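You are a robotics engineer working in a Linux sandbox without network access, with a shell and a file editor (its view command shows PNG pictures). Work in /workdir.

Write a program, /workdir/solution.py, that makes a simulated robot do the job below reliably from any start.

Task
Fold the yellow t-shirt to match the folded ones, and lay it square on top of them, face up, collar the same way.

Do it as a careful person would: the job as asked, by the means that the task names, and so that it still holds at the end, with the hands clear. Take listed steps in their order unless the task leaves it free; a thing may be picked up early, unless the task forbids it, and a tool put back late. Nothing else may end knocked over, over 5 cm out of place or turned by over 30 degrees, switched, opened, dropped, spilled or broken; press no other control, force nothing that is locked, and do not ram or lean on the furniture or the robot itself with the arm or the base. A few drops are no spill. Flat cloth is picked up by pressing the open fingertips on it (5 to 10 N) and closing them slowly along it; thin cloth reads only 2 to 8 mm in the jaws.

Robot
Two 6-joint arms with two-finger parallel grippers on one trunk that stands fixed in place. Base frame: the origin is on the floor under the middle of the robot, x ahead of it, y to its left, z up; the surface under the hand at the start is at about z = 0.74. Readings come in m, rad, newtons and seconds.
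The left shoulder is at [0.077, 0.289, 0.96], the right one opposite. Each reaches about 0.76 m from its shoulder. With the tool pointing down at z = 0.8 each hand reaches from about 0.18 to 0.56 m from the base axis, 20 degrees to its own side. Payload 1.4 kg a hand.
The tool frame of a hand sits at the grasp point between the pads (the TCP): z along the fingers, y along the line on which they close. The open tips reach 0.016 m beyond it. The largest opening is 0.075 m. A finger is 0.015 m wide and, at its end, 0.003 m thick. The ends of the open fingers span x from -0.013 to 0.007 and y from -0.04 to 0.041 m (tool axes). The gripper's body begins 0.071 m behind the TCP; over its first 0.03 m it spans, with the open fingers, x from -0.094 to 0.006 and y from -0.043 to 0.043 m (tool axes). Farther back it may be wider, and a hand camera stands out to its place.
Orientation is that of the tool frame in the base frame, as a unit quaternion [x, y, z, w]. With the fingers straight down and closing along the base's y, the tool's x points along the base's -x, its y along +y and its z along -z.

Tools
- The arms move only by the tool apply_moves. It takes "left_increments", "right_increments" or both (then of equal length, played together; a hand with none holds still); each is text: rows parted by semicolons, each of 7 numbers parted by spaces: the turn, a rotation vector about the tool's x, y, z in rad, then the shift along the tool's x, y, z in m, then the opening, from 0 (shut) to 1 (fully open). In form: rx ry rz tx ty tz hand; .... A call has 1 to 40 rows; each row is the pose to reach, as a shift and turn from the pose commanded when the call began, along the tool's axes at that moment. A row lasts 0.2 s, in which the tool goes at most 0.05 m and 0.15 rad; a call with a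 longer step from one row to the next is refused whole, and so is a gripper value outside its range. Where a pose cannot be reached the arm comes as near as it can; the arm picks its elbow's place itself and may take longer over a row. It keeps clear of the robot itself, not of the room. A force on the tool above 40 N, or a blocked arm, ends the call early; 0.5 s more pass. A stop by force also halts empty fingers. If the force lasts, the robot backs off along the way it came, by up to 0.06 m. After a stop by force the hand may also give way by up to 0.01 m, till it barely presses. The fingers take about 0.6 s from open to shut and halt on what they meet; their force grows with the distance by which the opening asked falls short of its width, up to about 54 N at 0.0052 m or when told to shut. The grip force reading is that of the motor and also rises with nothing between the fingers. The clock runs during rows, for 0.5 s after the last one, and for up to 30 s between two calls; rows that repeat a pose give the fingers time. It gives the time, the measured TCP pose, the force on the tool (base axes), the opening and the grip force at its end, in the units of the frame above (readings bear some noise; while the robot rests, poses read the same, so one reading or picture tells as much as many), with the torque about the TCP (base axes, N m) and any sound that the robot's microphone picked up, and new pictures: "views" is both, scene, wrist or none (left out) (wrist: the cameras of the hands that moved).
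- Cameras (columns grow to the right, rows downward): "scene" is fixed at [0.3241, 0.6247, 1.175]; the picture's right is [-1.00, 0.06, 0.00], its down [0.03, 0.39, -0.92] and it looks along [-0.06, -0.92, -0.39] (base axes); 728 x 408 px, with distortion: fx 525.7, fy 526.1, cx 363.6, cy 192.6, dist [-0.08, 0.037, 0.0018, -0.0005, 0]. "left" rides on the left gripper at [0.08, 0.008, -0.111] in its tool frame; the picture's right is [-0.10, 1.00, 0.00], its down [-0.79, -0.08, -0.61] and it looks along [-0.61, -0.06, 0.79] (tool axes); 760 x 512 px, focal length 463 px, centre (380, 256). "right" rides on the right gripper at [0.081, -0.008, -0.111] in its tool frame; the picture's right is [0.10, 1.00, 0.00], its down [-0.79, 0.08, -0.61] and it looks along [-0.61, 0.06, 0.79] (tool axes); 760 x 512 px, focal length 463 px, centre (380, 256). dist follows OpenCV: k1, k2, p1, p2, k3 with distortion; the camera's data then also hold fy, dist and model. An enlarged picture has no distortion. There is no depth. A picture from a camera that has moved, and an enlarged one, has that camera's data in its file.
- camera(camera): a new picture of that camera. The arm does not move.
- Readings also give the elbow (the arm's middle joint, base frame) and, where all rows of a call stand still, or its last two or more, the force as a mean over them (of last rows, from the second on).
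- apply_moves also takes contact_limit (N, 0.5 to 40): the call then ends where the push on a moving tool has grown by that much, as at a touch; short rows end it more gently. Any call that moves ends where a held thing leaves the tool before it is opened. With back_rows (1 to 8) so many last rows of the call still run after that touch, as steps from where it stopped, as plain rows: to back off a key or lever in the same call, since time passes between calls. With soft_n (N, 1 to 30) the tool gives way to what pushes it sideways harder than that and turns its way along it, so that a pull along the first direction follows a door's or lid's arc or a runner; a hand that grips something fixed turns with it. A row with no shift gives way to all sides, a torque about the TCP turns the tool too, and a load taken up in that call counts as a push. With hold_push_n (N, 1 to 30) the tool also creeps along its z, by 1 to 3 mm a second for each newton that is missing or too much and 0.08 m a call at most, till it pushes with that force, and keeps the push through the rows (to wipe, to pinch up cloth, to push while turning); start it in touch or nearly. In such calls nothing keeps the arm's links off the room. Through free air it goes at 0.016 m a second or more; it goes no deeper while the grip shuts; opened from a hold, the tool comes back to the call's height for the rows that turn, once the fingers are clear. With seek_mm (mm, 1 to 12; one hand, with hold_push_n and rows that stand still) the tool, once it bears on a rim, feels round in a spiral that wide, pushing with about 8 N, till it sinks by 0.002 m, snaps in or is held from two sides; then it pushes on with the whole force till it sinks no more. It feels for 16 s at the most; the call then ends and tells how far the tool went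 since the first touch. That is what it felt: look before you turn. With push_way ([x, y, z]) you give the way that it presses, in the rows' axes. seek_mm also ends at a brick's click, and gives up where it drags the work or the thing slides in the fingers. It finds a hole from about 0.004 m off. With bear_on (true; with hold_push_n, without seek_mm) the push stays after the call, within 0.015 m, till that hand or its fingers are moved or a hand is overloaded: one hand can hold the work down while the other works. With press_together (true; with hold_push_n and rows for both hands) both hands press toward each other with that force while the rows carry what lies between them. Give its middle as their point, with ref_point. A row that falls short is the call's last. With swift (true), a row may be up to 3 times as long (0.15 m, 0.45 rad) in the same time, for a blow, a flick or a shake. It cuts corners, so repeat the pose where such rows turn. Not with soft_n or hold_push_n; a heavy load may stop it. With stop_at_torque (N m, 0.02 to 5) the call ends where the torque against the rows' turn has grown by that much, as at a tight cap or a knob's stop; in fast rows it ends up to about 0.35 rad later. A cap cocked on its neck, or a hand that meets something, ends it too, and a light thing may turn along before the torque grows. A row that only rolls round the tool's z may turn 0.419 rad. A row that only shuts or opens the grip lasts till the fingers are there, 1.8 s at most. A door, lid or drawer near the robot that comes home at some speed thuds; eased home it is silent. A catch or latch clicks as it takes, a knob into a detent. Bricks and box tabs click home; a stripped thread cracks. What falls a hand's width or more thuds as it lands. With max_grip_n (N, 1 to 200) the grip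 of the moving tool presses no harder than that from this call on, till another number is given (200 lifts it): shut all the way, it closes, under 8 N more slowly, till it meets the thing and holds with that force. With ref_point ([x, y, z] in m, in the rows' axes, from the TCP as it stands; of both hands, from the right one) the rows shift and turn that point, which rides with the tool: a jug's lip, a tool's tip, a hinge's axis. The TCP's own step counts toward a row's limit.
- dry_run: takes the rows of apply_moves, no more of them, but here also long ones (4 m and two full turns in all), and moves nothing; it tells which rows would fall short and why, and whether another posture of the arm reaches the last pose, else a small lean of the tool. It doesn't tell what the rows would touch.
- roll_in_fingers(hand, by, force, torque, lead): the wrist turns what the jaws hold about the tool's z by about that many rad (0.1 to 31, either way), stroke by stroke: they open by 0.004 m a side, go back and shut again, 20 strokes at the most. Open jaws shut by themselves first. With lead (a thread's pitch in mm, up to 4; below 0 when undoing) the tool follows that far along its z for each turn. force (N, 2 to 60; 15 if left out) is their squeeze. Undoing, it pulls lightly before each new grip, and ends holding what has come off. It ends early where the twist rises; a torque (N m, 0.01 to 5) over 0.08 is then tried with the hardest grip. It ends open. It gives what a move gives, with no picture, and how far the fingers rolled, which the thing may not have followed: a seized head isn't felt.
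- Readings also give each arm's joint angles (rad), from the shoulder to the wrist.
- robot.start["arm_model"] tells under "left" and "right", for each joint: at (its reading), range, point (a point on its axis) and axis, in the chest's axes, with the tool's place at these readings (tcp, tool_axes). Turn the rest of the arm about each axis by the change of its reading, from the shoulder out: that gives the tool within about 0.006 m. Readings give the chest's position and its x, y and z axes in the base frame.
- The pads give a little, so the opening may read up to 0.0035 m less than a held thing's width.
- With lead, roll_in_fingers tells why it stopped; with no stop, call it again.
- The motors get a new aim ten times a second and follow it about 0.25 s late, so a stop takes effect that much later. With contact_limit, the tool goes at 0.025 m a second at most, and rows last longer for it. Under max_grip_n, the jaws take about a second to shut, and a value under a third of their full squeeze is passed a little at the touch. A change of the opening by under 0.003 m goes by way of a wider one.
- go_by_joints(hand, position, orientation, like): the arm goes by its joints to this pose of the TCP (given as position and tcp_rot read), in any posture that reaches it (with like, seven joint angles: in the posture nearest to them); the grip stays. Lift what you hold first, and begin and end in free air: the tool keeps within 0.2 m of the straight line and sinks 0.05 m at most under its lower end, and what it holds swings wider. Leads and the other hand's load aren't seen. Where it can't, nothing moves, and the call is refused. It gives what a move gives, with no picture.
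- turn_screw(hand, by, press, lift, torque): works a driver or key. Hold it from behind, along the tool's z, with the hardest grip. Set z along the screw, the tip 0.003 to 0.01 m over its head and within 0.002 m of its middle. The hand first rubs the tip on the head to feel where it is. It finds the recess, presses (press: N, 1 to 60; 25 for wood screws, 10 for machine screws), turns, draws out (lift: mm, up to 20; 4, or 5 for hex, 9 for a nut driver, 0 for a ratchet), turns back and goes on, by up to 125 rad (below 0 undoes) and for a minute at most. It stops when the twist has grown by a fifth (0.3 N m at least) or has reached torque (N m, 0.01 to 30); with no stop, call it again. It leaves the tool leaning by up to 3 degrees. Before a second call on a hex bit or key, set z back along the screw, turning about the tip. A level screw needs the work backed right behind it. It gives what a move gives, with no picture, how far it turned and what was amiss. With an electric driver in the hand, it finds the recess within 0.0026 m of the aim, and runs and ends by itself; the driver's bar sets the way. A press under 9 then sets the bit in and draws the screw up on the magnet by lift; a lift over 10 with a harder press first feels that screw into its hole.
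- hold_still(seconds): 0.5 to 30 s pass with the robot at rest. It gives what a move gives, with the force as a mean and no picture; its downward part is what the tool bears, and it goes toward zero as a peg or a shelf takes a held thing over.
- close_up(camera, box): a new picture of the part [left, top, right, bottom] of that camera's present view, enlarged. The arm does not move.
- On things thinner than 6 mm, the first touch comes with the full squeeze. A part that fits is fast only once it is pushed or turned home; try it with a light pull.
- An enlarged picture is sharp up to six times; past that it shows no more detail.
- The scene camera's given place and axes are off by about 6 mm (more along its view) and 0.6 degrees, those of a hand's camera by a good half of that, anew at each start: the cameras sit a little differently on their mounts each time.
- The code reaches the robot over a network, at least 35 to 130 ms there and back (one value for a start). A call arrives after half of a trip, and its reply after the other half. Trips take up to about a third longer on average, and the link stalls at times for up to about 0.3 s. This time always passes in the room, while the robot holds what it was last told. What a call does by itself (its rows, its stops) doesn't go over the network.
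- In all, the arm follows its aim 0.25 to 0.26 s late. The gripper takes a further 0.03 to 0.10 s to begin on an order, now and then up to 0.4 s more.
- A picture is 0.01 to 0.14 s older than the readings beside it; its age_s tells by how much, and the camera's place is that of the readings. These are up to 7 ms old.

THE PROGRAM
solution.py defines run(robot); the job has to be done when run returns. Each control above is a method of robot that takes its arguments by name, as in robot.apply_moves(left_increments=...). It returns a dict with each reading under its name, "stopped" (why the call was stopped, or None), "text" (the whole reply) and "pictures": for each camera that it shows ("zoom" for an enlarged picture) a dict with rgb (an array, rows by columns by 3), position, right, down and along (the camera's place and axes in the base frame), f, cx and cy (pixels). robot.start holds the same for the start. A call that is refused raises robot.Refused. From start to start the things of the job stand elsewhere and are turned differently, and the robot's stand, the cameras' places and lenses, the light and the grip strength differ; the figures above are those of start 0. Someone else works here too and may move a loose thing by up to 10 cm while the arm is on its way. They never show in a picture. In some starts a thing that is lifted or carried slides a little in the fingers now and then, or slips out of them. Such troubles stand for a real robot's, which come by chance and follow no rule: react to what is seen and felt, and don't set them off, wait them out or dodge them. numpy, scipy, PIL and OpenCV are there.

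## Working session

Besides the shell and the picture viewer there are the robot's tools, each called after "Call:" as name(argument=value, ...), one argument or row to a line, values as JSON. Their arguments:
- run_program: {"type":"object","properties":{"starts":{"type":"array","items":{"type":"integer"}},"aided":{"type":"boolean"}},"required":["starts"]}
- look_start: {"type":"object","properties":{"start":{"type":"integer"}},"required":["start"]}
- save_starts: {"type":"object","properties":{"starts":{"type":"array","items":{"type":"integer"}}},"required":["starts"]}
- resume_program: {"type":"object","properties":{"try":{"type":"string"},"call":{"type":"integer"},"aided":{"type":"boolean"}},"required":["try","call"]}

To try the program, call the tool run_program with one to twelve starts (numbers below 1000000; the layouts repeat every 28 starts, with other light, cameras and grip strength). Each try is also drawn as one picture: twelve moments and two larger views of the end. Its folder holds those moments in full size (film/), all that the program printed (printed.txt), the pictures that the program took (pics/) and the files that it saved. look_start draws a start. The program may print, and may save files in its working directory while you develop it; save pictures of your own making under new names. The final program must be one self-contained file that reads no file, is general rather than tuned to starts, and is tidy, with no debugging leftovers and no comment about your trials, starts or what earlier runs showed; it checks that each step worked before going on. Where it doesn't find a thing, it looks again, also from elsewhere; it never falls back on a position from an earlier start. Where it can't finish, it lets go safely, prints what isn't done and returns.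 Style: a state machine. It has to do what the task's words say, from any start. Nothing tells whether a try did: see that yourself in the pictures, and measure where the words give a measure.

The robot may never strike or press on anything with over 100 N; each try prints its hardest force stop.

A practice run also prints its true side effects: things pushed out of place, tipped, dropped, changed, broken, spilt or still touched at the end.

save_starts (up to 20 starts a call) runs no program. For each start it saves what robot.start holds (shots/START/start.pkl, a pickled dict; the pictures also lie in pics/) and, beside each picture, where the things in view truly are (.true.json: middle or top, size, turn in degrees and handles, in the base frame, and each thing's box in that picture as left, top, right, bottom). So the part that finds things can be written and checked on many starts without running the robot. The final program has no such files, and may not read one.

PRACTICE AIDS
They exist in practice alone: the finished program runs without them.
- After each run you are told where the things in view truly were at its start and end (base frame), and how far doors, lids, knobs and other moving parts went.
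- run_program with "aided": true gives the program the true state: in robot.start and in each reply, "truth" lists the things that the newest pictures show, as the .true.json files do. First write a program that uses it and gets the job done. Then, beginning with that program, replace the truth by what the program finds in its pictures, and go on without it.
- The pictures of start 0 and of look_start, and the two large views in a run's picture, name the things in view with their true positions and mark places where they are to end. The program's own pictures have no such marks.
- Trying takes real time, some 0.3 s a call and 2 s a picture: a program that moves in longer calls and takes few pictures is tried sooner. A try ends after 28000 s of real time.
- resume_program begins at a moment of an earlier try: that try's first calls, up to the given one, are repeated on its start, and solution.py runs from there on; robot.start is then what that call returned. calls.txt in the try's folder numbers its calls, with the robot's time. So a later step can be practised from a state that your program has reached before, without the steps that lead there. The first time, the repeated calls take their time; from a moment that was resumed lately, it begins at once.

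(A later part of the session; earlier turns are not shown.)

View /workdir/dev/m.png

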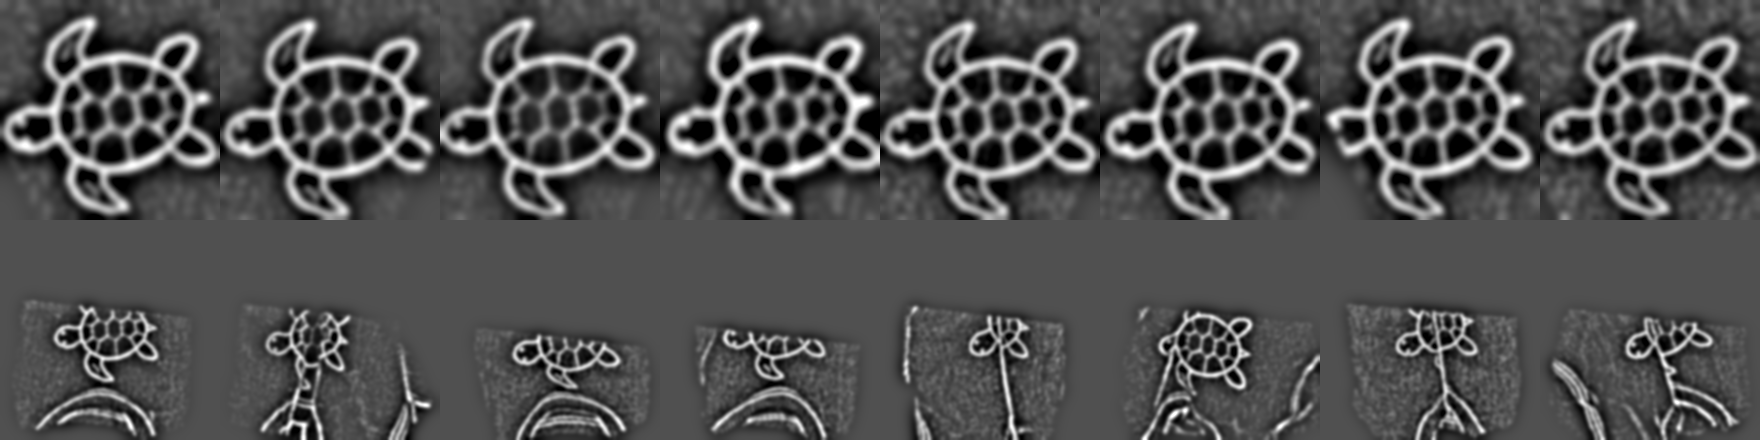

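```bash
cd /workdir && wc -l src/*.py dev/hooks.py && cat src/a_geometry.py src/b_arms.py
```

```text
   88 src/a_geometry.py
  152 src/b_arms.py
  141 src/c_vision.py
  144 src/d_motion.py
  111 src/e_job.py
   60 dev/hooks.py
  696 total
"""Fold the yellow t-shirt and lay it on the stack of folded ones.

The hand cameras find the shirt and calibrate both arms on its outline. Both
hands lift it and lay it down with its sides folded under, as a strip. The left
hand lifts the strip by its middle, which halves it, and lays it on the stack.
The cloth is measured after every step, and what is seen decides the next state.
"""
from collections import namedtuple

import cv2
import numpy as np
from scipy.optimize import least_squares
from scipy.spatial.transform import Rotation

TABLE = 0.74
STACK_TOP = TABLE + 0.042
SIDES = {"left": 1, "right": -1}

# The flat shirt's outline: metres from the middle of its hem, along and across it.
HALF_SHIRT = np.array([(0, 0.1665), (0.263, 0.1665), (0.2485, 0.2042), (0.341, 0.2626),
                       (0.395, 0.168), (0.436, 0.066), (0.445, 0.052), (0.4325, 0.024)])
SHIRT = np.vstack([HALF_SHIRT, HALF_SHIRT[::-1] * (1, -1)])


class Mishap(Exception):
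    """A step did not go as it should."""


class Blocked(Mishap):
    """The robot would not follow a planned move."""


# ---------------------------------------------------------------- geometry

class Patch(namedtuple("Patch", "x y heading length width", defaults=(0.0, 0.0))):
    """A place on the table; its heading (rad) points the way the collar does."""

    @property
    def axes(self):
        c, s = np.cos(self.heading), np.sin(self.heading)
        return np.array([[c, s], [-s, c]])

    def at(self, along, across=0.0):
        return np.array([self.x, self.y]) + np.array([along, across]) @ self.axes

    def local(self, points):
        return (np.asarray(points) - (self.x, self.y)) @ self.axes.T

    def outline(self):
        return np.array([(-1, 1), (1, 1), (1, -1), (-1, -1)]) * (self.length / 2, self.width / 2)


def outline_distance(points, polygon):
    """Signed distance from each point to the polygon's edge."""
    edges = np.roll(polygon, -1, axis=0) - polygon
    offsets = points[..., None, :] - polygon
    share = np.clip((offsets * edges).sum(-1) / (edges ** 2).sum(-1), 0, 1)
    gaps = np.linalg.norm(offsets - share[..., None] * edges, axis=-1)
    signs = np.sign(offsets[..., 1] * edges[:, 0] - offsets[..., 0] * edges[:, 1])
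    return np.take_along_axis(gaps * signs, gaps.argmin(-1)[..., None], -1)[..., 0]


def wrap(angle):
    return (angle + np.pi) % (2 * np.pi) - np.pi


def turn(axis, angle):
    """Rotation matrices about the x (0), y (1) or z (2) axis."""
    i, j = (axis + 1) % 3, (axis + 2) % 3
    matrix = np.zeros(np.shape(angle) + (3, 3))
    matrix[..., axis, axis] = 1
    matrix[..., i, i] = matrix[..., j, j] = np.cos(angle)
    matrix[..., j, i] = np.sin(angle)
    matrix[..., i, j] = -np.sin(angle)
    return matrix


def minimise(residuals, guess, **options):
    """Least squares for a function that takes many trial vectors at once."""
    nudges = 1e-5 * np.eye(len(guess))

    def jacobian(x):
        values = residuals(np.vstack([x, x + nudges]))
        return (values[1:] - values[0]).T / 1e-5

    return least_squares(lambda x: residuals(x[None])[0], guess, jacobian, **options)


# ---------------------------------------------------------------- arm model

JOINT_LOW = np.array([-2.45, -1.42, 0.60, -1.42, 0.35, -1.95])
JOINT_HIGH = np.array([2.45, 1.95, 2.90, 1.42, 2.80, 1.95])
STIFFNESS = np.array([80.0, 80.0, 80.0, 10.0, 10.0, 10.0])
FINGERTIPS = np.array([-0.003, 0, 0.016])
FULL_OPENING = 0.075

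# Balls that cover an arm: frame of the chain, place in that frame, radius. The fingers are last.
BALLS = np.array([
    (1, 0, 0, 0.066, 0.035), (1, 0, 0, 0.132, 0.035), (1, 0, 0, 0.198, 0.035), (2, 0, 0, 0, 0.06),
    (2, 0.04, 0, 0.047, 0.035), (2, 0.09, 0, 0.05, 0.035), (2, 0.14, 0, 0.054, 0.035),
    (2, 0.19, 0, 0.057, 0.035), (3, 0, 0, 0, 0.04), (3, 0, 0, -0.074, 0.04),
    (3, 0.045, 0, -0.074, 0.04), (6, -0.044, 0, -0.125, 0.04), (6, -0.044, 0, -0.08, 0.035),
    (6, 0.04, 0, -0.115, 0.01), (6, 0.081, 0, -0.126, 0.023),
    (6, -0.087, 0.047, -0.06, 0.019), (6, -0.087, -0.047, -0.06, 0.019),
    (6, 0, 0.054, -0.058, 0.014), (6, 0, -0.054, -0.058, 0.014),
    (6, 0, 0.044, -0.031, 0.014), (6, 0, -0.044, -0.031, 0.014),
    (6, 0, 0.037, 0.008, 0.01), (6, 0, -0.037, 0.008, 0.01)])
# The robot's platform and arm mounts, each with its lowest and highest point. The platform
# counts as higher than it is, since a pressing hand is aimed below where it stands.
BODY = ((Patch(0.035, 0.0, 0.0, 0.25, 0.87), 0.80, 0.885),
        (Patch(0.06, 0.3, 0.0, 0.124, 0.11), 0.85, 1.0),
        (Patch(0.06, -0.3, 0.0, 0.124, 0.11), 0.85, 1.0))

# A hand's pose is its fingertips' x, y, z, its yaw (0: the jaws close along y), its tilt
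# about the closing line, and that line's slope. These say how much each may give.
TRAVEL = np.array([0.006, 0.006, 0.004, 0.15, 0.25, 0.25])
CARRY = np.array([0.001, 0.001, 0.001, 0.15, 0.25, 0.25])
PINCH = np.array([0.001, 0.001, 0.001, 0.15, 0.25, 0.01])


def chain(side, joints):
    """Origins and axes of the six joints' frames and, last, of the tool."""
    links = (((0.06, 0.3 * side, 0.96), 2, -side, 0), ((0.02, 0, 0), 1, 1, 0),
             ((0, 0, 0.264), 1, 1, np.pi / 2), ((0.245, 0, 0.06), 1, 1, np.pi / 2),
             ((0, 0, -0.074), 0, side, np.pi / 2), ((0, 0, 0), 2, side, 0))
    origin = np.zeros(joints.shape[:-1] + (3,))
    axes, origins, frames = np.eye(3), [], []
    for index, (shift, axis, sign, zero) in enumerate(links):
        origin = origin + axes @ shift
        axes = axes @ turn(axis, sign * (joints[..., index] - zero))
        origins.append(origin)
        frames.append(axes)
    frames.append(axes * (-1, 1, -1))
    origins.append(origin + frames[-1] @ (0.044, 0, 0.1663))
    return np.stack(origins, -2), np.stack(frames, -3)


def tool(side, joints):
    origins, frames = chain(side, joints)
    return origins[..., -1, :], frames[..., -1, :, :]


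def balls(side, joints):
    origins, frames = chain(side, joints)
    link = BALLS[:, 0].astype(int)
    return origins[..., link, :] + (frames[..., link, :, :] * BALLS[:, None, 1:4]).sum(-1)


class Arm:
    """One arm: where it was told to be, and how its readings differ from the truth."""

    def __init__(self, name, readings):
        self.name, self.side = name, SIDES[name]
        self.errors = np.zeros(12)
        self.aim = self.joints(readings)
        self.opening = FULL_OPENING

    def joints(self, readings):
        return np.array(readings[self.name + "_joint angles"])[[0, 1, 3, 4, 5, 6]]

    def pose(self, joints):
        point, axes = tool(self.side, joints + self.errors[:6])
        angles = (np.arctan2(-axes[..., 0, 1], axes[..., 1, 1]),
                  np.arctan2(-axes[..., 2, 0], -axes[..., 2, 2]), np.arcsin(axes[..., 2, 1]))
        return np.concatenate([point + axes @ FINGERTIPS, np.stack(angles, -1)], -1)

    def lean(self, joints, force):
        """The change of aim that makes the soft joints press down with this force."""
        heights = self.pose(np.vstack([joints, joints + 1e-5 * np.eye(6)]))[:, 2]
        return -force * (heights[1:] - heights[0]) / 1e-5 / STIFFNESS


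def box_distance(points, patch, low, high):
    """Distance from points to an upright box that stands on the patch."""
    flat = np.abs(patch.local(points[..., :2])) - (patch.length / 2, patch.width / 2)
    rise = np.maximum(points[..., 2:] - high, low - points[..., 2:])
    return np.linalg.norm(np.maximum(np.concatenate([flat, rise], -1), 0), axis=-1)


def hand_at(point, height, yaw, tilt=0.0, slope=0.0):
    return np.array([point[0], point[1], height, yaw, tilt, slope])


class Planner:
    """Finds postures that bring the fingertips where they are wanted with the arms clear."""

    def __init__(self, arms):
        self.arms = arms
        self.stack, self.wall, self.spare = None, np.inf, 0.0

    def crowding(self, joints):
        """By how much the arms come too near each other, the robot or the room (m)."""
        radius = BALLS[:, 4]
        left, right = (balls(side, joints[name]) for name, side in SIDES.items())
        apart = np.linalg.norm(left[..., None, :] - right[..., None, :, :], axis=-1)
        lacks = [0.05 + self.spare + radius - (apart - radius).min(-1)]
        for arm, read in zip(self.arms.values(), (left, right)):
            true = balls(arm.side, joints[arm.name] + arm.errors[:6])
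            room = np.min([box_distance(read, *part) for part in BODY], axis=0)
            lacks.append((0.01 + self.spare + radius - room)[..., 8:])
            lacks.append((true[..., 0] + radius - self.wall)[..., 8:])
            lacks.append((TABLE + 0.015 + radius - true[..., 2])[..., :-4])
            if self.stack:
                room = box_distance(true, self.stack, TABLE, STACK_TOP)
                lacks.append((0.015 + radius - room)[..., :-4])
        return np.maximum(np.concatenate(lacks, -1), 0)

    def posture(self, before, goals, give):
        """Joint angles, near those before, for the hands' goal poses."""
        names = list(goals)

        def residuals(trials):
            joints = {name: np.tile(angles, (len(trials), 1)) for name, angles in before.items()}
            joints.update(zip(names, np.split(trials, len(names), axis=1)))
            terms = [self.crowding(joints) / 0.002]
            for name in names:
                error = self.arms[name].pose(joints[name]) - goals[name]
                error[:, 3] = wrap(error[:, 3])
                terms += [error / give, (joints[name] - before[name]) / 0.6]
            return np.concatenate(terms, axis=1)

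        low, high = np.tile(JOINT_LOW, len(names)), np.tile(JOINT_HIGH, len(names))
        guess = np.clip(np.concatenate([before[name] for name in names]), low + 1e-4, high - 1e-4)
        best = minimise(residuals, guess, bounds=(low, high), ftol=1e-3, max_nfev=30).x
        return {**before, **dict(zip(names, np.split(best, len(names))))}

    def path(self, start, waypoints, give, stride):
        """Postures along straight lines through the waypoints, each {hand: pose}."""
        postures = [start]
        last = {name: self.arms[name].pose(start[name]) for name in waypoints[0]}
        limit = np.array([stride] * 3 + [0.12] * 3)
        for goals in waypoints:
            span = max(np.linalg.norm((goals[name] - last[name]) / limit) for name in goals)
            for share in np.linspace(0, 1, int(span) + 2)[1:]:
                between = {name: last[name] + share * (goals[name] - last[name]) for name in goals}
                postures.append(self.posture(postures[-1], between, give))
            last = goals
        return postures[1:]
```

```bash
cd /workdir && cat src/c_vision.py
```

```text
# ---------------------------------------------------------------- vision

HIDDEN, BARE, YELLOW, TEAL = range(4)
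CELL = 0.002
GRID = np.stack(np.meshgrid(np.arange(0.08, 0.86, CELL), np.arange(-0.5, 0.7, CELL),
                            indexing="ij"), -1)
# Spread of an arm's errors: six joint offsets, then its camera's shift and turn.
ERROR_SPREAD = np.array([0.015, 0.025, 0.035, 0.045, 0.04, 0.04] + [0.003] * 3 + [0.007] * 3)


def grow(mask, size):
    return cv2.dilate(mask.astype(np.uint8), np.ones((size, size), np.uint8)) > 0


def shrink(mask, size):
    return ~grow(~mask, size)


def sort_colours(rgb):
    """Label each pixel; the grey gripper at the picture's foot serves as the white balance."""
    tints = -np.diff(np.log(cv2.GaussianBlur(rgb.astype(np.float32), (3, 3), 0) + 2))
    gripper = (np.abs(tints - 0.045) < 0.2).all(-1) & (rgb.max(-1) < 140)
    gripper[:-100] = False
    if gripper.any():
        tints -= np.median(tints[gripper], axis=0)
    red, green = np.moveaxis(tints, -1, 0)
    labels = np.full(red.shape, BARE, np.uint8)
    for label, mask in ((YELLOW, (green - red > 0.3) & (np.abs(red) < 0.28) & (green > 0.33)),
                        (TEAL, red < -0.22)):
        labels[shrink(grow(grow(shrink(mask, 3), 3), 9), 9)] = label
    labels[grow(shrink((np.abs(red) < 0.12) & (np.abs(green - 0.06) < 0.22), 5), 13)] = HIDDEN
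    return labels


class View:
    """One picture of a hand's camera, with the posture that it was taken in."""

    def __init__(self, arm, readings, picture):
        self.arm, self.joints = arm, arm.joints(readings)
        self.labels = sort_colours(picture["rgb"])
        self.focal, self.centre = picture["f"], np.array([picture["cx"], picture["cy"]]) - 0.5
        point, axes = tool(arm.side, self.joints)
        self.place = axes.T @ (np.array(picture["position"]) - point)
        self.axes = axes.T @ np.array([picture["right"], picture["down"], picture["along"]]).T

    def camera(self, errors):
        """The camera's true place and axes, given the arm's errors."""
        point, axes = tool(self.arm.side, self.joints + errors[..., :6])
        place = point + (axes @ (self.place + errors[..., 6:9])[..., None])[..., 0]
        return place, axes @ Rotation.from_rotvec(errors[..., 9:]).as_matrix() @ self.axes

    def edge_rays(self, colour, count=120):
        """Rays through the border between this colour and the bare table."""
        border = (self.labels == colour) & grow(self.labels == BARE, 3)
        pixels = np.argwhere(border)[:, ::-1]
        pixels = pixels[np.random.default_rng(0).permutation(len(pixels))[:count]]
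        return np.column_stack([(pixels - self.centre) / self.focal, np.ones(len(pixels))])

    def from_above(self, height):
        """The labels of the grid's cells at this height; glancing sights count as hidden."""
        place, axes = self.camera(self.arm.errors)
        seen = (GRID - place[:2]) @ axes[:2] + (height - place[2]) * axes[2]
        pixels = seen[..., :2] / np.maximum(seen[..., 2:], 1e-3) * self.focal + self.centre
        pixels[np.linalg.norm(GRID - place[:2], axis=-1) > 1.3 * (place[2] - height)] = -5
        pixels = np.clip(pixels, -5, 5000).astype(np.float32)
        return cv2.remap(self.labels, pixels[..., 0], pixels[..., 1], cv2.INTER_NEAREST,
                         borderValue=HIDDEN)


class Footprint:
    """What several views agree on as the ground plan of a coloured thing."""

    def __init__(self, views, colour, height, cover=HIDDEN):
        plans = np.array([view.from_above(height) for view in views])
        free = ~np.isin(plans, (colour, cover, HIDDEN)).all(0)
        found = grow(shrink((plans == colour).any(0) & ~free, 3), 3)
        contours = cv2.findContours(found.astype(np.uint8), cv2.RETR_EXTERNAL,
                                    cv2.CHAIN_APPROX_NONE)[0]
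        if not contours:
            raise Mishap("nothing of that colour is in view")
        contour = max(contours, key=cv2.contourArea)
        self.mask = cv2.fillPoly(np.zeros(found.shape, np.uint8), [contour], 1) > 0
        self.height, self.area = height, self.mask.sum() * CELL ** 2
        rows, columns = contour[:, 0, ::-1].T
        real = grow(free, 5)[rows, columns]
        self.edge, self.whole = GRID[rows, columns][real], real.mean()
        self.middle = GRID[self.mask].mean(0)

    def fit(self, guess, outline, spread=0.004):
        """The patch whose outline lies best on the edge, and the usual gap that is left."""
        def gaps(numbers):
            patch = Patch(*numbers, *guess[len(numbers):])
            return outline_distance(patch.local(self.edge), outline(patch))

        numbers = np.array(guess if outline is Patch.outline else guess[:3])
        for scale in (0.02, spread):
            numbers = least_squares(gaps, numbers, loss="soft_l1", f_scale=scale, x_scale=0.01).x
        return Patch(*numbers, *guess[len(numbers):]), np.percentile(np.abs(gaps(numbers)), 80)

    def rectangle(self, heading):
        """The rectangle that lies best on the edge, headed about this way."""
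        spans = Patch(*self.middle, heading).local(GRID[self.mask]).std(0) * 12 ** 0.5
        return self.fit(Patch(*self.middle, heading, *spans), Patch.outline)


def calibrate(arms, views, shirt):
    """Fit both arms' errors and the flat shirt's place to its outline in all views."""
    sights = [(view, view.edge_rays(YELLOW)) for view in views]
    sights = [(view, rays) for view, rays in sights if len(rays) > 20]
    slots = {"left": slice(3, 15), "right": slice(15, 27)}

    def misses(trials):
        """Pixels by which the outline misses the edges of each view."""
        result = []
        for view, rays in sights:
            place, axes = view.camera(trials[:, slots[view.arm.name]])
            ways = rays @ axes.transpose(0, 2, 1)
            depth = (TABLE + 0.003 - place[:, 2:]) / np.minimum(ways[..., 2], -0.1)
            points = place[:, None, :2] + ways[..., :2] * depth[..., None] - trials[:, None, :2]
            points = points @ turn(2, trials[:, 2])[:, :2, :2]
            result.append(outline_distance(points, SHIRT) / depth * view.focal)
        return np.concatenate(result, axis=1)

    def residuals(trials, scale):
        miss = misses(trials) / scale
        softened = np.sign(miss) * np.sqrt(np.log1p(miss ** 2))
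        return np.concatenate([0.3 * softened, trials[:, 3:] / np.tile(ERROR_SPREAD, 2)], axis=1)

    if {view.arm.name for view, _ in sights} != set(arms):
        raise Mishap("a hand's camera does not see the shirt")
    numbers = np.concatenate([shirt[:3], np.zeros(24)])
    for scale in (40, 12, 4):
        numbers = minimise(lambda trials: residuals(trials, scale), numbers, x_scale=0.01,
                           ftol=1e-4, max_nfev=25).x
    if np.percentile(np.abs(misses(numbers[None])), 80) > 8:
        raise Mishap("the shirt's outline does not fit")
    for name, arm in arms.items():
        arm.errors = numbers[slots[name]]
    return Patch(*numbers[:3])
```

```bash
cd /workdir && cat src/d_motion.py src/e_job.py
```

```text
# ---------------------------------------------------------------- motion

PRESS = 7.0
LEAST_HOLD = 0.0015
MOST_ROWS = 40


def raised(goals, height):
    return {name: pose + (0, 0, height, 0, 0, 0) for name, pose in goals.items()}


def replanned(move):
    """Plan a move anew, with more room to spare, as long as the robot finds it blocked."""
    def attempt(hands, *args, **options):
        for hands.planner.spare in (0.0, 0.008, 0.016, 0.03):
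            try:
                return move(hands, *args, **options)
            except Blocked:
                continue
        raise Mishap("there is no clear way for the arms")
    return attempt


class Hands:
    """Moves both arms, and keeps track of what they were told."""

    def __init__(self, robot):
        self.robot, self.readings = robot, robot.start
        self.arms = {name: Arm(name, robot.start) for name in SIDES}
        self.planner = Planner(self.arms)

    def aims(self):
        return {name: arm.aim for name, arm in self.arms.items()}

    def pose(self, name):
        arm = self.arms[name]
        return arm.pose(arm.joints(self.readings))

    def lags(self):
        """How far friction holds each joint short of its aim."""
        return {name: arm.aim - arm.joints(self.readings) for name, arm in self.arms.items()}

    def views(self):
        return [View(arm, self.readings, self.readings["pictures"][name])
                for name, arm in self.arms.items() if name in self.readings["pictures"]]

    def play(self, names, steps, views="none"):
        """Run steps of (posture, opening), cut into rows and calls of an allowed size."""
        rows, before = [], self.aims()
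        for posture, opening in steps:
            count = 1 + int(max(self.row_size(name, before, posture) for name in names))
            for share in np.linspace(0, 1, count + 1)[1:]:
                rows.append(({name: before[name] + share * (posture[name] - before[name])
                              for name in names}, opening))
            before = posture
        samples = rows[::-(1 + len(rows) // MOST_ROWS)][::-1]
        if "fall short" in self.robot.dry_run(**self.increments(names, samples))["text"]:
            raise Blocked()
        while rows:
            batch, rows = rows[:MOST_ROWS], rows[MOST_ROWS:]
            self.call(names, batch, "none" if rows else views)

    def row_size(self, name, before, after):
        (p0, axes0), (p1, axes1) = (tool(SIDES[name], posture[name]) for posture in (before, after))
        return max(np.linalg.norm(p1 - p0) / 0.047,
                   Rotation.from_matrix(axes0.T @ axes1).magnitude() / 0.14)

    def increments(self, names, rows):
        """The rows as the robot takes them: from the present aim, in the tool's axes."""
        texts = {}
        for name in names:
            origin, axes = tool(SIDES[name], self.arms[name].aim)
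            points, frames = tool(SIDES[name], np.array([posture[name] for posture, _ in rows]))
            table = np.column_stack([Rotation.from_matrix(axes.T @ frames).as_rotvec(),
                                     (points - origin) @ axes,
                                     [opening / FULL_OPENING for _, opening in rows]])
            texts[name + "_increments"] = "; ".join(" ".join(f"{value:.5f}" for value in row)
                                                    for row in table)
        return texts

    def call(self, names, rows, views):
        self.readings = self.robot.apply_moves(**self.increments(names, rows), views=views)
        trouble = self.readings["stopped"]
        if not trouble and "out of reach" in self.readings["text"]:
            trouble = "a pose was out of reach"
        for name in names:
            arm = self.arms[name]
            arm.aim = arm.joints(self.readings) if trouble else rows[-1][0][name]
        if trouble:
            raise Mishap(trouble)

    @replanned
    def travel(self, goals, opening=FULL_OPENING, look=False):
        """Move the empty hands through free air; with look, return their views."""
        path = self.planner.path(self.aims(), [goals], TRAVEL, 0.04)
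        steps = [(posture, opening) for posture in path + path[-1:] * 2]
        self.play(list(goals), steps, "wrist" if look else "none")
        return self.views() if look else []

    @replanned
    def pinch(self, goals, opening, thickness):
        """Press the open fingertips on the cloth at the goals and close them along it."""
        names = list(goals)
        down = self.planner.path(self.aims(), [raised(goals, thickness + 0.015)], PINCH, 0.025)
        self.play(names, [(posture, opening) for posture in down])
        lags = self.lags()
        down = self.planner.path(self.aims(), [goals], PINCH, 0.012)

        def pressing(posture, force):
            return {name: posture[name] + lags[name] + self.arms[name].lean(posture[name], force)
                    for name in names}

        steps = [(pressing(posture, 0), opening) for posture in down]
        steps += [(pressing(down[-1], share * PRESS), opening) for share in (0.5, 1, 1)]
        steps += [(pressing(down[-1], PRESS + 0.3 * (row % 2)), max(0, opening - 0.01 * row))
                  for row in range(1, int(opening / 0.01) + 4)]
        self.play(names, steps)
        self.check_hold(names)
        return down[-1]

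    def check_hold(self, names):
        for name in names:
            if self.readings[name + "_gripper_width"] < LEAST_HOLD:
                raise Mishap(f"the {name} hand holds no cloth")

    @replanned
    def carry(self, start, waypoints):
        """Move the pinched cloth through the waypoints."""
        names = list(waypoints[0])
        path = self.planner.path(start, waypoints, CARRY, 0.03)
        self.play(names, [(posture, 0) for posture in [start] + path])
        self.check_hold(names)

    @replanned
    def let_go(self, names, opening):
        """Make up for the joints' lag, open the fingers and rise."""
        lags, here = self.lags(), self.aims()
        exact = {name: here[name] + lags[name] for name in names}
        goals = raised({name: self.arms[name].pose(here[name]) for name in names}, 0.09)
        steps = [(exact, 0), (exact, 0), (exact, opening)]
        steps += [(posture, opening) for posture in self.planner.path(here, [goals], CARRY, 0.03)]
        self.play(names, steps)


# ---------------------------------------------------------------- the job

QUARTER = np.pi / 2
PARKED = hand_at((0.33, -0.2), 0.94, 0.6)

# Where the hands look at the flat shirt from: along, across, height, yaw, tilt (left hand).
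SURVEY_POSES = ((0.02, 0.12, 0.94, 0.0, 0.0), (0.11, 0.25, 0.92, -1.2, 0.0),
                (0.23, 0.15, 0.87, -0.35, 0.35), (0.10, 0.15, 0.92, 0.45, 0.0))
# Where the left hand looks at the stack from: along, across, yaw.
STACK_POSES = ((-0.09, 0.0, 0.0), (0.02, 0.0, 0.0), (-0.03, 0.1, -1.4))

P = dict(side_v=0.08, side_far=0.38, side_near=0.025, side_w=0.035, top_far=-0.005, top_near=0.018,
         half_u=0.205, half_w=0.075, lay_end=0.03, lay_z=0.015, lay_far=0.25, lay_slope=0.0, open_w=0.04)


class Job:
    """The states; each one returns the next."""

    def __init__(self, robot):
        self.hands = Hands(robot)
        self.shirt = self.strip = self.packet = self.stack = None

    def survey(self):
        hands = self.hands
        views = hands.views()
        rough = Patch(*(Footprint(views, YELLOW, TABLE).middle - (0.24, 0)), 0.05)
        rough = calibrate(hands.arms, views, rough)
        for along, across, height, yaw, tilt in SURVEY_POSES:
            views += hands.travel({name: hand_at(rough.at(along, side * across), height,
                                                 rough.heading + side * yaw, tilt)
                                   for name, side in SIDES.items()}, look=True)
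        self.shirt = calibrate(hands.arms, views, rough)
        hands.planner.wall = self.shirt.at(0.46)[0]
        note("shirt", self.shirt, *[np.r_[np.degrees(a.errors[:6]), a.errors[6:9] * 1000].round(1) for a in hands.arms.values()])
        self.find_stack(Patch(*Footprint(views, TEAL, STACK_TOP).middle, 0.0))
        return self.fold_sides

    def stack_views(self, patch):
        return [view for along, across, yaw in STACK_POSES for view in self.hands.travel(
            {"left": hand_at(patch.at(along, across), 0.97, patch.heading + yaw)}, look=True)]

    def find_stack(self, patch):
        for _ in range(3):
            plan = Footprint(self.stack_views(patch), TEAL, STACK_TOP - 0.008)
            last, (patch, gap) = patch, plan.rectangle(patch.heading)
            note("stack", patch, gap, plan.whole, plan.area)
            if plan.whole > 0.85:
                self.stack = self.hands.planner.stack = patch
                return
        raise Mishap("the stack is not in full view")

    def measure(self, patch):
        views = []
        for along in (-0.3 * patch.length, 0.3 * patch.length):
            views += self.hands.travel({name: hand_at(patch.at(along, side * 0.15), 0.94,
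                                                      patch.heading - side * 1.3)
                                        for name, side in SIDES.items()}, look=True)
        plan = Footprint(views, YELLOW, TABLE + 0.008)
        patch, gap = plan.rectangle(patch.heading)
        note("measure", patch, gap, plan.whole, plan.area)
        return patch

    def fold_sides(self):
        hands, shirt = self.hands, self.shirt
        grips = {"left": (P["side_far"], 0.5, P["top_far"]), "right": (P["side_near"], -0.25, P["top_near"])}

        def line(across, height, skew=0):
            return {name: hand_at(shirt.at(along, across + skew * top), TABLE + height, shirt.heading, tilt)
                    for name, (along, tilt, top) in grips.items()}

        middle = np.clip(0.04 - shirt.at(0.22)[1], 0.0, 0.14)
        end = middle + 0.08
        start = P["side_v"]
        hands.travel(line(start, 0.10), P["side_w"], look=True)
        held = hands.pinch(line(start, 0), P["side_w"], 0.005)
        hands.carry(held, [line(start, 0.16), line(end, 0.35, 1), line(end - 0.18, 0.17, 1),
                           line(end - 0.08, 0.09), line(end - 0.02, 0.03), line(end, 0.012)])
        hands.let_go(list(grips), P["side_w"])
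        self.strip = self.measure(Patch(*shirt.at(0.22, middle), shirt.heading, 0.43, 0.19))
        return self.lay_on_stack

    def lay_on_stack(self):
        hands, strip = self.hands, self.strip
        hands.travel({"right": PARKED})
        self.find_stack(self.stack)
        stack = self.stack
        fold = P["half_u"] - strip.length / 2

        def line(patch, along, height, slope=0.0):
            return {"left": hand_at(patch.at(along), height, patch.heading - QUARTER, 0, slope)}

        hands.travel(line(strip, fold, TABLE + 0.10), P["half_w"], look=True)
        held = hands.pinch(line(strip, fold, TABLE), P["half_w"], 0.015)
        end = -stack.length / 2 + P["lay_end"]
        hands.carry(held, [line(strip, fold, TABLE + 0.12), line(strip, fold + 0.03, STACK_TOP + 0.24), line(stack, end + P["lay_far"], STACK_TOP + 0.24),
                           line(stack, end + 0.035, STACK_TOP + 0.045, P["lay_slope"]), line(stack, end, STACK_TOP + P["lay_z"], P["lay_slope"])])
        hands.let_go(["left"], P["open_w"])
        return self.check

    def check(self):
        stack = self.stack
        plan = Footprint(self.stack_views(stack), YELLOW, STACK_TOP + 0.012)
        patch, gap = plan.rectangle(stack.heading)
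        note("final", Patch(*stack.local(patch.at(0)), patch.heading - stack.heading, patch.length, patch.width), gap, plan.whole, plan.area)
        return None


def run(robot):
    state = Job(robot).survey
    while state:
        state = state()
```

```bash
cd /workdir && cat dev/hooks.py dev/build.sh dev/q9.py dev/tv.py dev/fake3.py; ls dev old runs | head -200
```

```text
# ======== dev hooks
import os, re, pickle, time, traceback
np.set_printoptions(precision=3, suppress=True, linewidth=200)
_m = re.search(r'start(\d+)', os.getcwd()); START = int(_m.group(1)) if _m else 0
_out = open('out.txt', 'w')
def _fmt(a):
    if isinstance(a, Patch): return 'Patch(%.3f %.3f %.1fdeg L%.3f W%.3f)' % (a.x, a.y, np.degrees(a.heading), a.length, a.width)
    if isinstance(a, (float, np.floating)): return '%.4f' % a
    return str(a)
def note(*a):
    s = ' '.join(_fmt(x) for x in a); _out.write('## ' + s + '\n'); _out.flush()
_REC = []
class _Proxy:
    def __init__(s, r): s._r = r; s.start = r.start; s.Refused = r.Refused; s.n = 0; s.keep(r.start, 'start')
    def keep(s, L, tag):
        d = {k: v for k, v in L.items() if k != 'pictures'}
        d['pictures'] = {c: {k: (cv2.imencode('.png', v)[1] if k == 'rgb' else v) for k, v in p.items()} for c, p in (L.get('pictures') or {}).items()}
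        pickle.dump(d, open('r%03d.pkl' % s.n, 'wb'))
        T = L.get('truth')
        if T:
            for t in (T['things'] if isinstance(T, dict) else T):
                if 'orange' not in t['name']: _out.write('   truth %s\n' % {k: v for k, v in t.items() if k in ('centre', 'corners', 'top_z', 'yaw')})
    def __getattr__(s, k):
        f = getattr(s._r, k)
        if k == 'dry_run':
            def d(**kw):
                L = f(**kw)
                if 'fall short' in L['text']: _out.write('   DRY ' + L['text'][:300] + '\n')
                return L
            return d
        def g(**kw):
            t0 = time.time(); L = f(**kw); s.n += 1
            who = [x.name for x in traceback.extract_stack()[:-1] if x.name not in ('play', 'call', 'run', '_run', 'attempt', '<listcomp>')][-2:]
            _out.write('[%d %s] t=%.1f real=%.0f %s\n' % (s.n, '/'.join(who), L.get('t', -1), time.time() - t0, L.get('stopped') or ''))
            for l in L['text'].split('\n'):
                if not l.startswith(('t:', 'left_', 'right_', 'chest', 'left joints', 'right joints')) and k == 'apply_moves': _out.write('   TEXT ' + l[:250] + '\n')
            if k == 'apply_moves' and _H and who[-1] != 'travel':
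                for h in SIDES:
                    if h + '_increments' in kw:
                        a = _H[0].arms[h]; p = a.pose(a.joints(L))
                        _out.write('   %s tip %s ang %s F %s w %.4f gf %.0f\n' % (h[0], p[:3], np.degrees(p[3:]).round(0), np.array(L[h + '_force']).round(1), L[h + '_gripper_width'], L[h + '_grasp_force']))
            s.keep(L, k); _out.flush()
            return L
        return g
_H = []
_hinit = Hands.__init__
def _hi(s, r): _hinit(s, r); _H.append(s)
Hands.__init__ = _hi
_cal = calibrate
def calibrate(arms, views, shirt):
    r = _cal(arms, views, shirt); pickle.dump({n: a.errors for n, a in arms.items()}, open('errors.pkl', 'wb')); return r
_run = run
def run(robot):
    variant(START)
    try: _run(_Proxy(robot))
    except Exception: _out.write(traceback.format_exc()); print('EXC', traceback.format_exc()[-300:])
    _out.flush()
def variant(s): pass
#!/bin/bash
# build.sh [variants.py] : dev build ; build.sh final : clean build
cd /workdir
if [ "$1" = final ]; then cat src/[a-z]_*.py > solution.py; else cat src/[a-z]_*.py dev/hooks.py $1 > solution.py; fi
python3 -m py_compile solution.py && wc -l solution.py
import sys
sys.argv=sys.argv[:1]
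exec(open('/workdir/dev/tv.py').read().split("if __name__")[0])
def lines(v):
    s=np.log(cv2.GaussianBlur(v.rgb[...,0].astype(np.float32)+v.rgb[...,1],(0,0),0.8)+4)
    return np.minimum(cv2.morphologyEx(s,cv2.MORPH_BLACKHAT,np.ones((7,7),np.uint8)),0.12)*shrink(v.labels==YELLOW,7)
def sample(v,image,pts,z):
    place,axes=v.camera(v.arm.errors); seen=(pts-place[:2])@axes[:2]+(z-place[2])*axes[2]
    px=np.clip(seen[...,:2]/np.maximum(seen[...,2:],1e-3)*v.focal+v.centre,-5,5000).astype(np.float32)
    return cv2.remap(image,px[...,0],px[...,1],cv2.INTER_NEAREST,borderValue=0)
def top(v,patch,z,half):
    g=np.arange(-half,half,0.001); pts=np.stack(np.meshgrid(g,g,indexing='ij'),-1)@patch.axes+patch.at(0)
    im=sample(v,v.lines,pts,z); return cv2.GaussianBlur(im,(0,0),SG)-cv2.GaussianBlur(im,(0,0),7),(sample(v,v.labels,pts,z)==YELLOW).mean()
SG=1.8
BAD={1009,1015,1018,1022,1023,501,430,449,455,458,462}; T=[]
for d in sorted(glob.glob('/workdir/runs/01[245]_*')):
    G=groups(d)
    if not [g for g in G if g[0]=='final']: continue
    arms=getarms(d); t=open(d+'/out.txt').read(); s=int(d.split('start')[1])
    m=re.search(r'## shirt Patch\((\S+) (\S+) (\S+)deg',t); sh=Patch(float(m[1]),float(m[2]),np.radians(float(m[3])))
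    S=[g for g in G if g[0]=='stack'][-1][2]; F=[g for g in G if g[0]=='final'][0]
    V=views(d,range(5),arms); W=views(d,F[1],arms)
    for v in V+W: v.lines=lines(v)
    chest=Patch(*sh.at(0.305),sh.heading)
    c=[(top(v,chest,TABLE+0.004,0.055),np.linalg.norm(v.camera(v.arm.errors)[0][:2]-chest.at(0))) for v in V]
    (tpl,share),dist=max(c,key=lambda c:c[0][1]-0.3*c[1])
    best=[]
    for v in W:
        b=max((cv2.matchTemplate(top(v,S._replace(heading=S.heading+a),STACK_TOP+0.028,0.11)[0],tpl,cv2.TM_CCOEFF_NORMED).max(),np.degrees(a)) for a in np.radians(np.arange(-15,16,5)))
        best.append(b)
    print(s,'BAD' if s in BAD else '   ','%.2f %.2f'%(share,dist),' '.join('%.2f@%3.0f'%b for b in best),' max %.2f'%max(best)[0])
    if len(T)<8: T.append(np.vstack([cv2.resize(tpl,(220,220)),top(W[1],S,STACK_TOP+0.028,0.11)[0][:220,:220]]))
cv2.imwrite('/workdir/dev/m.png',np.clip(np.hstack(T)*3000+80,0,255))
"""tv.py run [starts] : top-view mosaics of every look group of a run"""
import sys,glob,pickle,re,os
exec(''.join(open('/workdir/src/'+f).read() for f in ('a_geometry.py','b_arms.py','c_vision.py')))
TR=pickle.load(open('/workdir/dev/truth.pkl','rb'))
def load(d,n):
    L=pickle.load(open(f'{d}/r{n:03d}.pkl','rb'))
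    for p in L['pictures'].values(): p['rgb']=cv2.imdecode(p['rgb'],-1)
    return L
def views(d,ns,arms):
    V=[]
    for n in ns:
        L=load(d,n)
        for h in SIDES:
            if h in L['pictures']:
                v=View(arms[h],L,L['pictures'][h]); v.rgb=L['pictures'][h]['rgb']; V.append(v)
    return V
def getarms(d):
    L=load(d,0); arms={n:Arm(n,L) for n in SIDES}
    if os.path.exists(d+'/errors.pkl'):
        for n,e in pickle.load(open(d+'/errors.pkl','rb')).items(): arms[n].errors=e
    return arms
def mosaic(V,patch,z,half=(0.16,0.16),res=0.001):
    G=np.stack(np.meshgrid(np.arange(half[0],-half[0],-res),np.arange(half[1],-half[1],-res),indexing='ij'),-1)@patch.axes+patch.at(0)
    out=np.zeros(G.shape[:2]+(3,),np.float32); W=np.zeros(G.shape[:2],np.float32)+1e-12
    for v in V:
        place,axes=v.camera(v.arm.errors); seen=(G-place[:2])@axes[:2]+(z-place[2])*axes[2]
        px=np.clip(seen[...,:2]/np.maximum(seen[...,2:],1e-3)*v.focal+v.centre,-5,5000).astype(np.float32)
        lab=cv2.remap(v.labels,px[...,0],px[...,1],cv2.INTER_NEAREST,borderValue=0); im=cv2.remap(v.rgb,px[...,0],px[...,1],cv2.INTER_LINEAR).astype(np.float32)
        g=(np.abs(np.log((v.rgb[...,0]+2.)/(v.rgb[...,2]+2.)))<0.3)&(v.rgb.max(-1)<140); g[:256]=0
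        wb=np.median(v.rgb[g],0); im*=wb.mean()/wb; y=v.rgb[v.labels==YELLOW]
        if len(y): im*=200/np.median(y[:,0]*wb.mean()/wb[0])
        w=np.where(lab==0,1e-9,np.exp(-np.linalg.norm(G-place[:2],axis=-1)/0.008*0.3)+1e-8); out+=im*w[...,None]; W+=w
    return np.clip(out/W[...,None],0,255).astype(np.uint8)[...,::-1].copy()
def groups(d):
    G=[];cur=[]
    for l in open(d+'/out.txt'):
        m=re.match(r'\[(\d+) (\w+)/(\w+)\]',l)
        if m:
            if m[3]=='travel' and m[2] in('measure','check','find_stack','inspect','stack_views'): cur.append(int(m[1]))
            else: cur=[]
        m=re.match(r'## (measure|final|stack) Patch\((\S+) (\S+) (\S+)deg L(\S+) W(\S+)\)',l)
        if m: G.append((m[1],cur,Patch(float(m[2]),float(m[3]),np.radians(float(m[4])),float(m[5]),float(m[6])))); cur=[]
    return G
def truths(d,n):
    T=load(d,n).get('truth')
    if not T: return None
    T=T['things'] if isinstance(T,dict) else T
    return ([t for t in T if 'yellow' in t['name']]+[None])[0]
if __name__=='__main__':
    run=sys.argv[1]; ds=[f'/workdir/runs/{run}_start{s}' for s in sys.argv[2:]] or sorted(glob.glob(f'/workdir/runs/{run}_start*'),key=lambda d:int(d.split('start')[1]))
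    cols=[]
    for d in ds:
        arms=getarms(d); tiles=[]; S=None
        for kind,ns,p in groups(d):
            if kind=='stack': S=p; continue
            V=views(d,ns,arms); long=p.length>0.3; half=(0.24 if long else 0.16,0.155)
            im=mosaic(V,S if kind=='final' else p,STACK_TOP+0.015 if kind=='final' else TABLE+(0.01 if long else 0.02),half)
            c=np.array([half[1],half[0]])*1000; l=0.43 if long else S.length
            cv2.rectangle(im,(c-[S.width*500,l*500]).astype(int),(c+[S.width*500,l*500]).astype(int),(255,0,0),1)
            t=truths(d,ns[-1]); cv2.putText(im,'%s L%.0f W%.0f %s'%(d.split('start')[1],p.length*1000,p.width*1000,'z%.0f'%((t['top_z']-(STACK_TOP if kind=='final' else TABLE))*1000) if t else ''),(2,16),0,0.55,(255,255,255),2)
            if kind=='final': cv2.putText(im,'%.0f %.0f %.0fdeg'%(p.x*1000,p.y*1000,np.degrees(p.heading)),(2,im.shape[0]-6),0,0.55,(255,255,255),2)
            tiles.append(im)
        if tiles: cols.append(np.vstack(tiles))
    H=max(c.shape[0] for c in cols); cols=[np.pad(c,((0,H-c.shape[0]),(0,4),(0,0))) for c in cols]
    for k in range(0,len(cols),6): cv2.imwrite('/workdir/dev/m%s.png'%('' if k==0 else k//6+1),np.hstack(cols[k:k+6]))
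"""fake3.py variants.py starts... : offline feasibility with variants"""
import sys,pickle,time,glob
vf=sys.argv.pop(1)
src=open('/workdir/dev/fake2.py').read()
src=src.replace("for n in map(int,sys.argv[1:] or range(28)):","exec(open(vf).read())\nP0=dict(P)\nfor s_ in map(int,sys.argv[1:] or range(28)):\n    n=s_%28; P.clear(); P.update(P0); variant(s_)")
src=src.replace("print(n,","print(s_,n,")
exec(src)
dev:
ab.py
build.sh
cal.py
cal16.pkl
clr.py
col.npy
col.py
col2.py
e1.py
e2.py
e3.py
e4.py
fake.py
fake2.py
fake3.py
feas.py
feas.txt
fitcol.py
fitcol2.py
fitcol3.py
geo.py
hooks.py
kin.py
lib0.py
lib1.py
m.png
m2.png
m3.png
mont.py
obs.py
ov.py
ov0.png
ov1.png
ov2.png
ov2.py
ov3.png
ov4.png
ov5.png
q1.py
q2.py
q3.py
q4.py
q5.py
q6.py
q7.py
q8.py
q9.py
t1.py
t2.py
t3.py
t4.py
t5.py
t6.py
truth.pkl
tv.py
v1.py
v14.py
v15.py
v16.py
v2.py

old:
solution_012.py
src_011

runs:
002_start1
004_start0
005_start0
005_start27
005_start9
006_start0
006_start112
006_start140
006_start28
006_start56
006_start84
007_start0
007_start112
007_start140
007_start168
007_start196
007_start28
007_start56
007_start84
008_start0
008_start1
008_start10
008_start14
008_start16
008_start2
008_start24
008_start27
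008_start3
008_start4
008_start7
008_start9
009_start0
009_start1
009_start2
009_start3
009_start4
009_start6
010_start103
010_start131
010_start159
010_start187
010_start19
010_start215
010_start243
010_start271
010_start299
010_start327
010_start47
010_start75
011_start109
011_start137
011_start165
011_start193
011_start221
011_start249
011_start25
011_start277
011_start305
011_start333
011_start53
011_start81
012_start1008
012_start1009
012_start1011
012_start1012
012_start1015
012_start1018
012_start1022
012_start1023
012_start1024
012_start1025
012_start1028
012_start1032
013_start0
014_start361
014_start389
014_start417
014_start445
014_start473
014_start501
014_start529
014_start557
014_start585
014_start613
014_start641
014_start669
015_start421
015_start427
015_start430
015_start434
015_start449
015_start455
015_start458
015_start462
015_start477
015_start483
015_start486
015_start490
016_start518
016_start519
016_start520
016_start521
016_start522
016_start523
016_start524
016_start525
016_start526
016_start527
016_start528
016_start530
```

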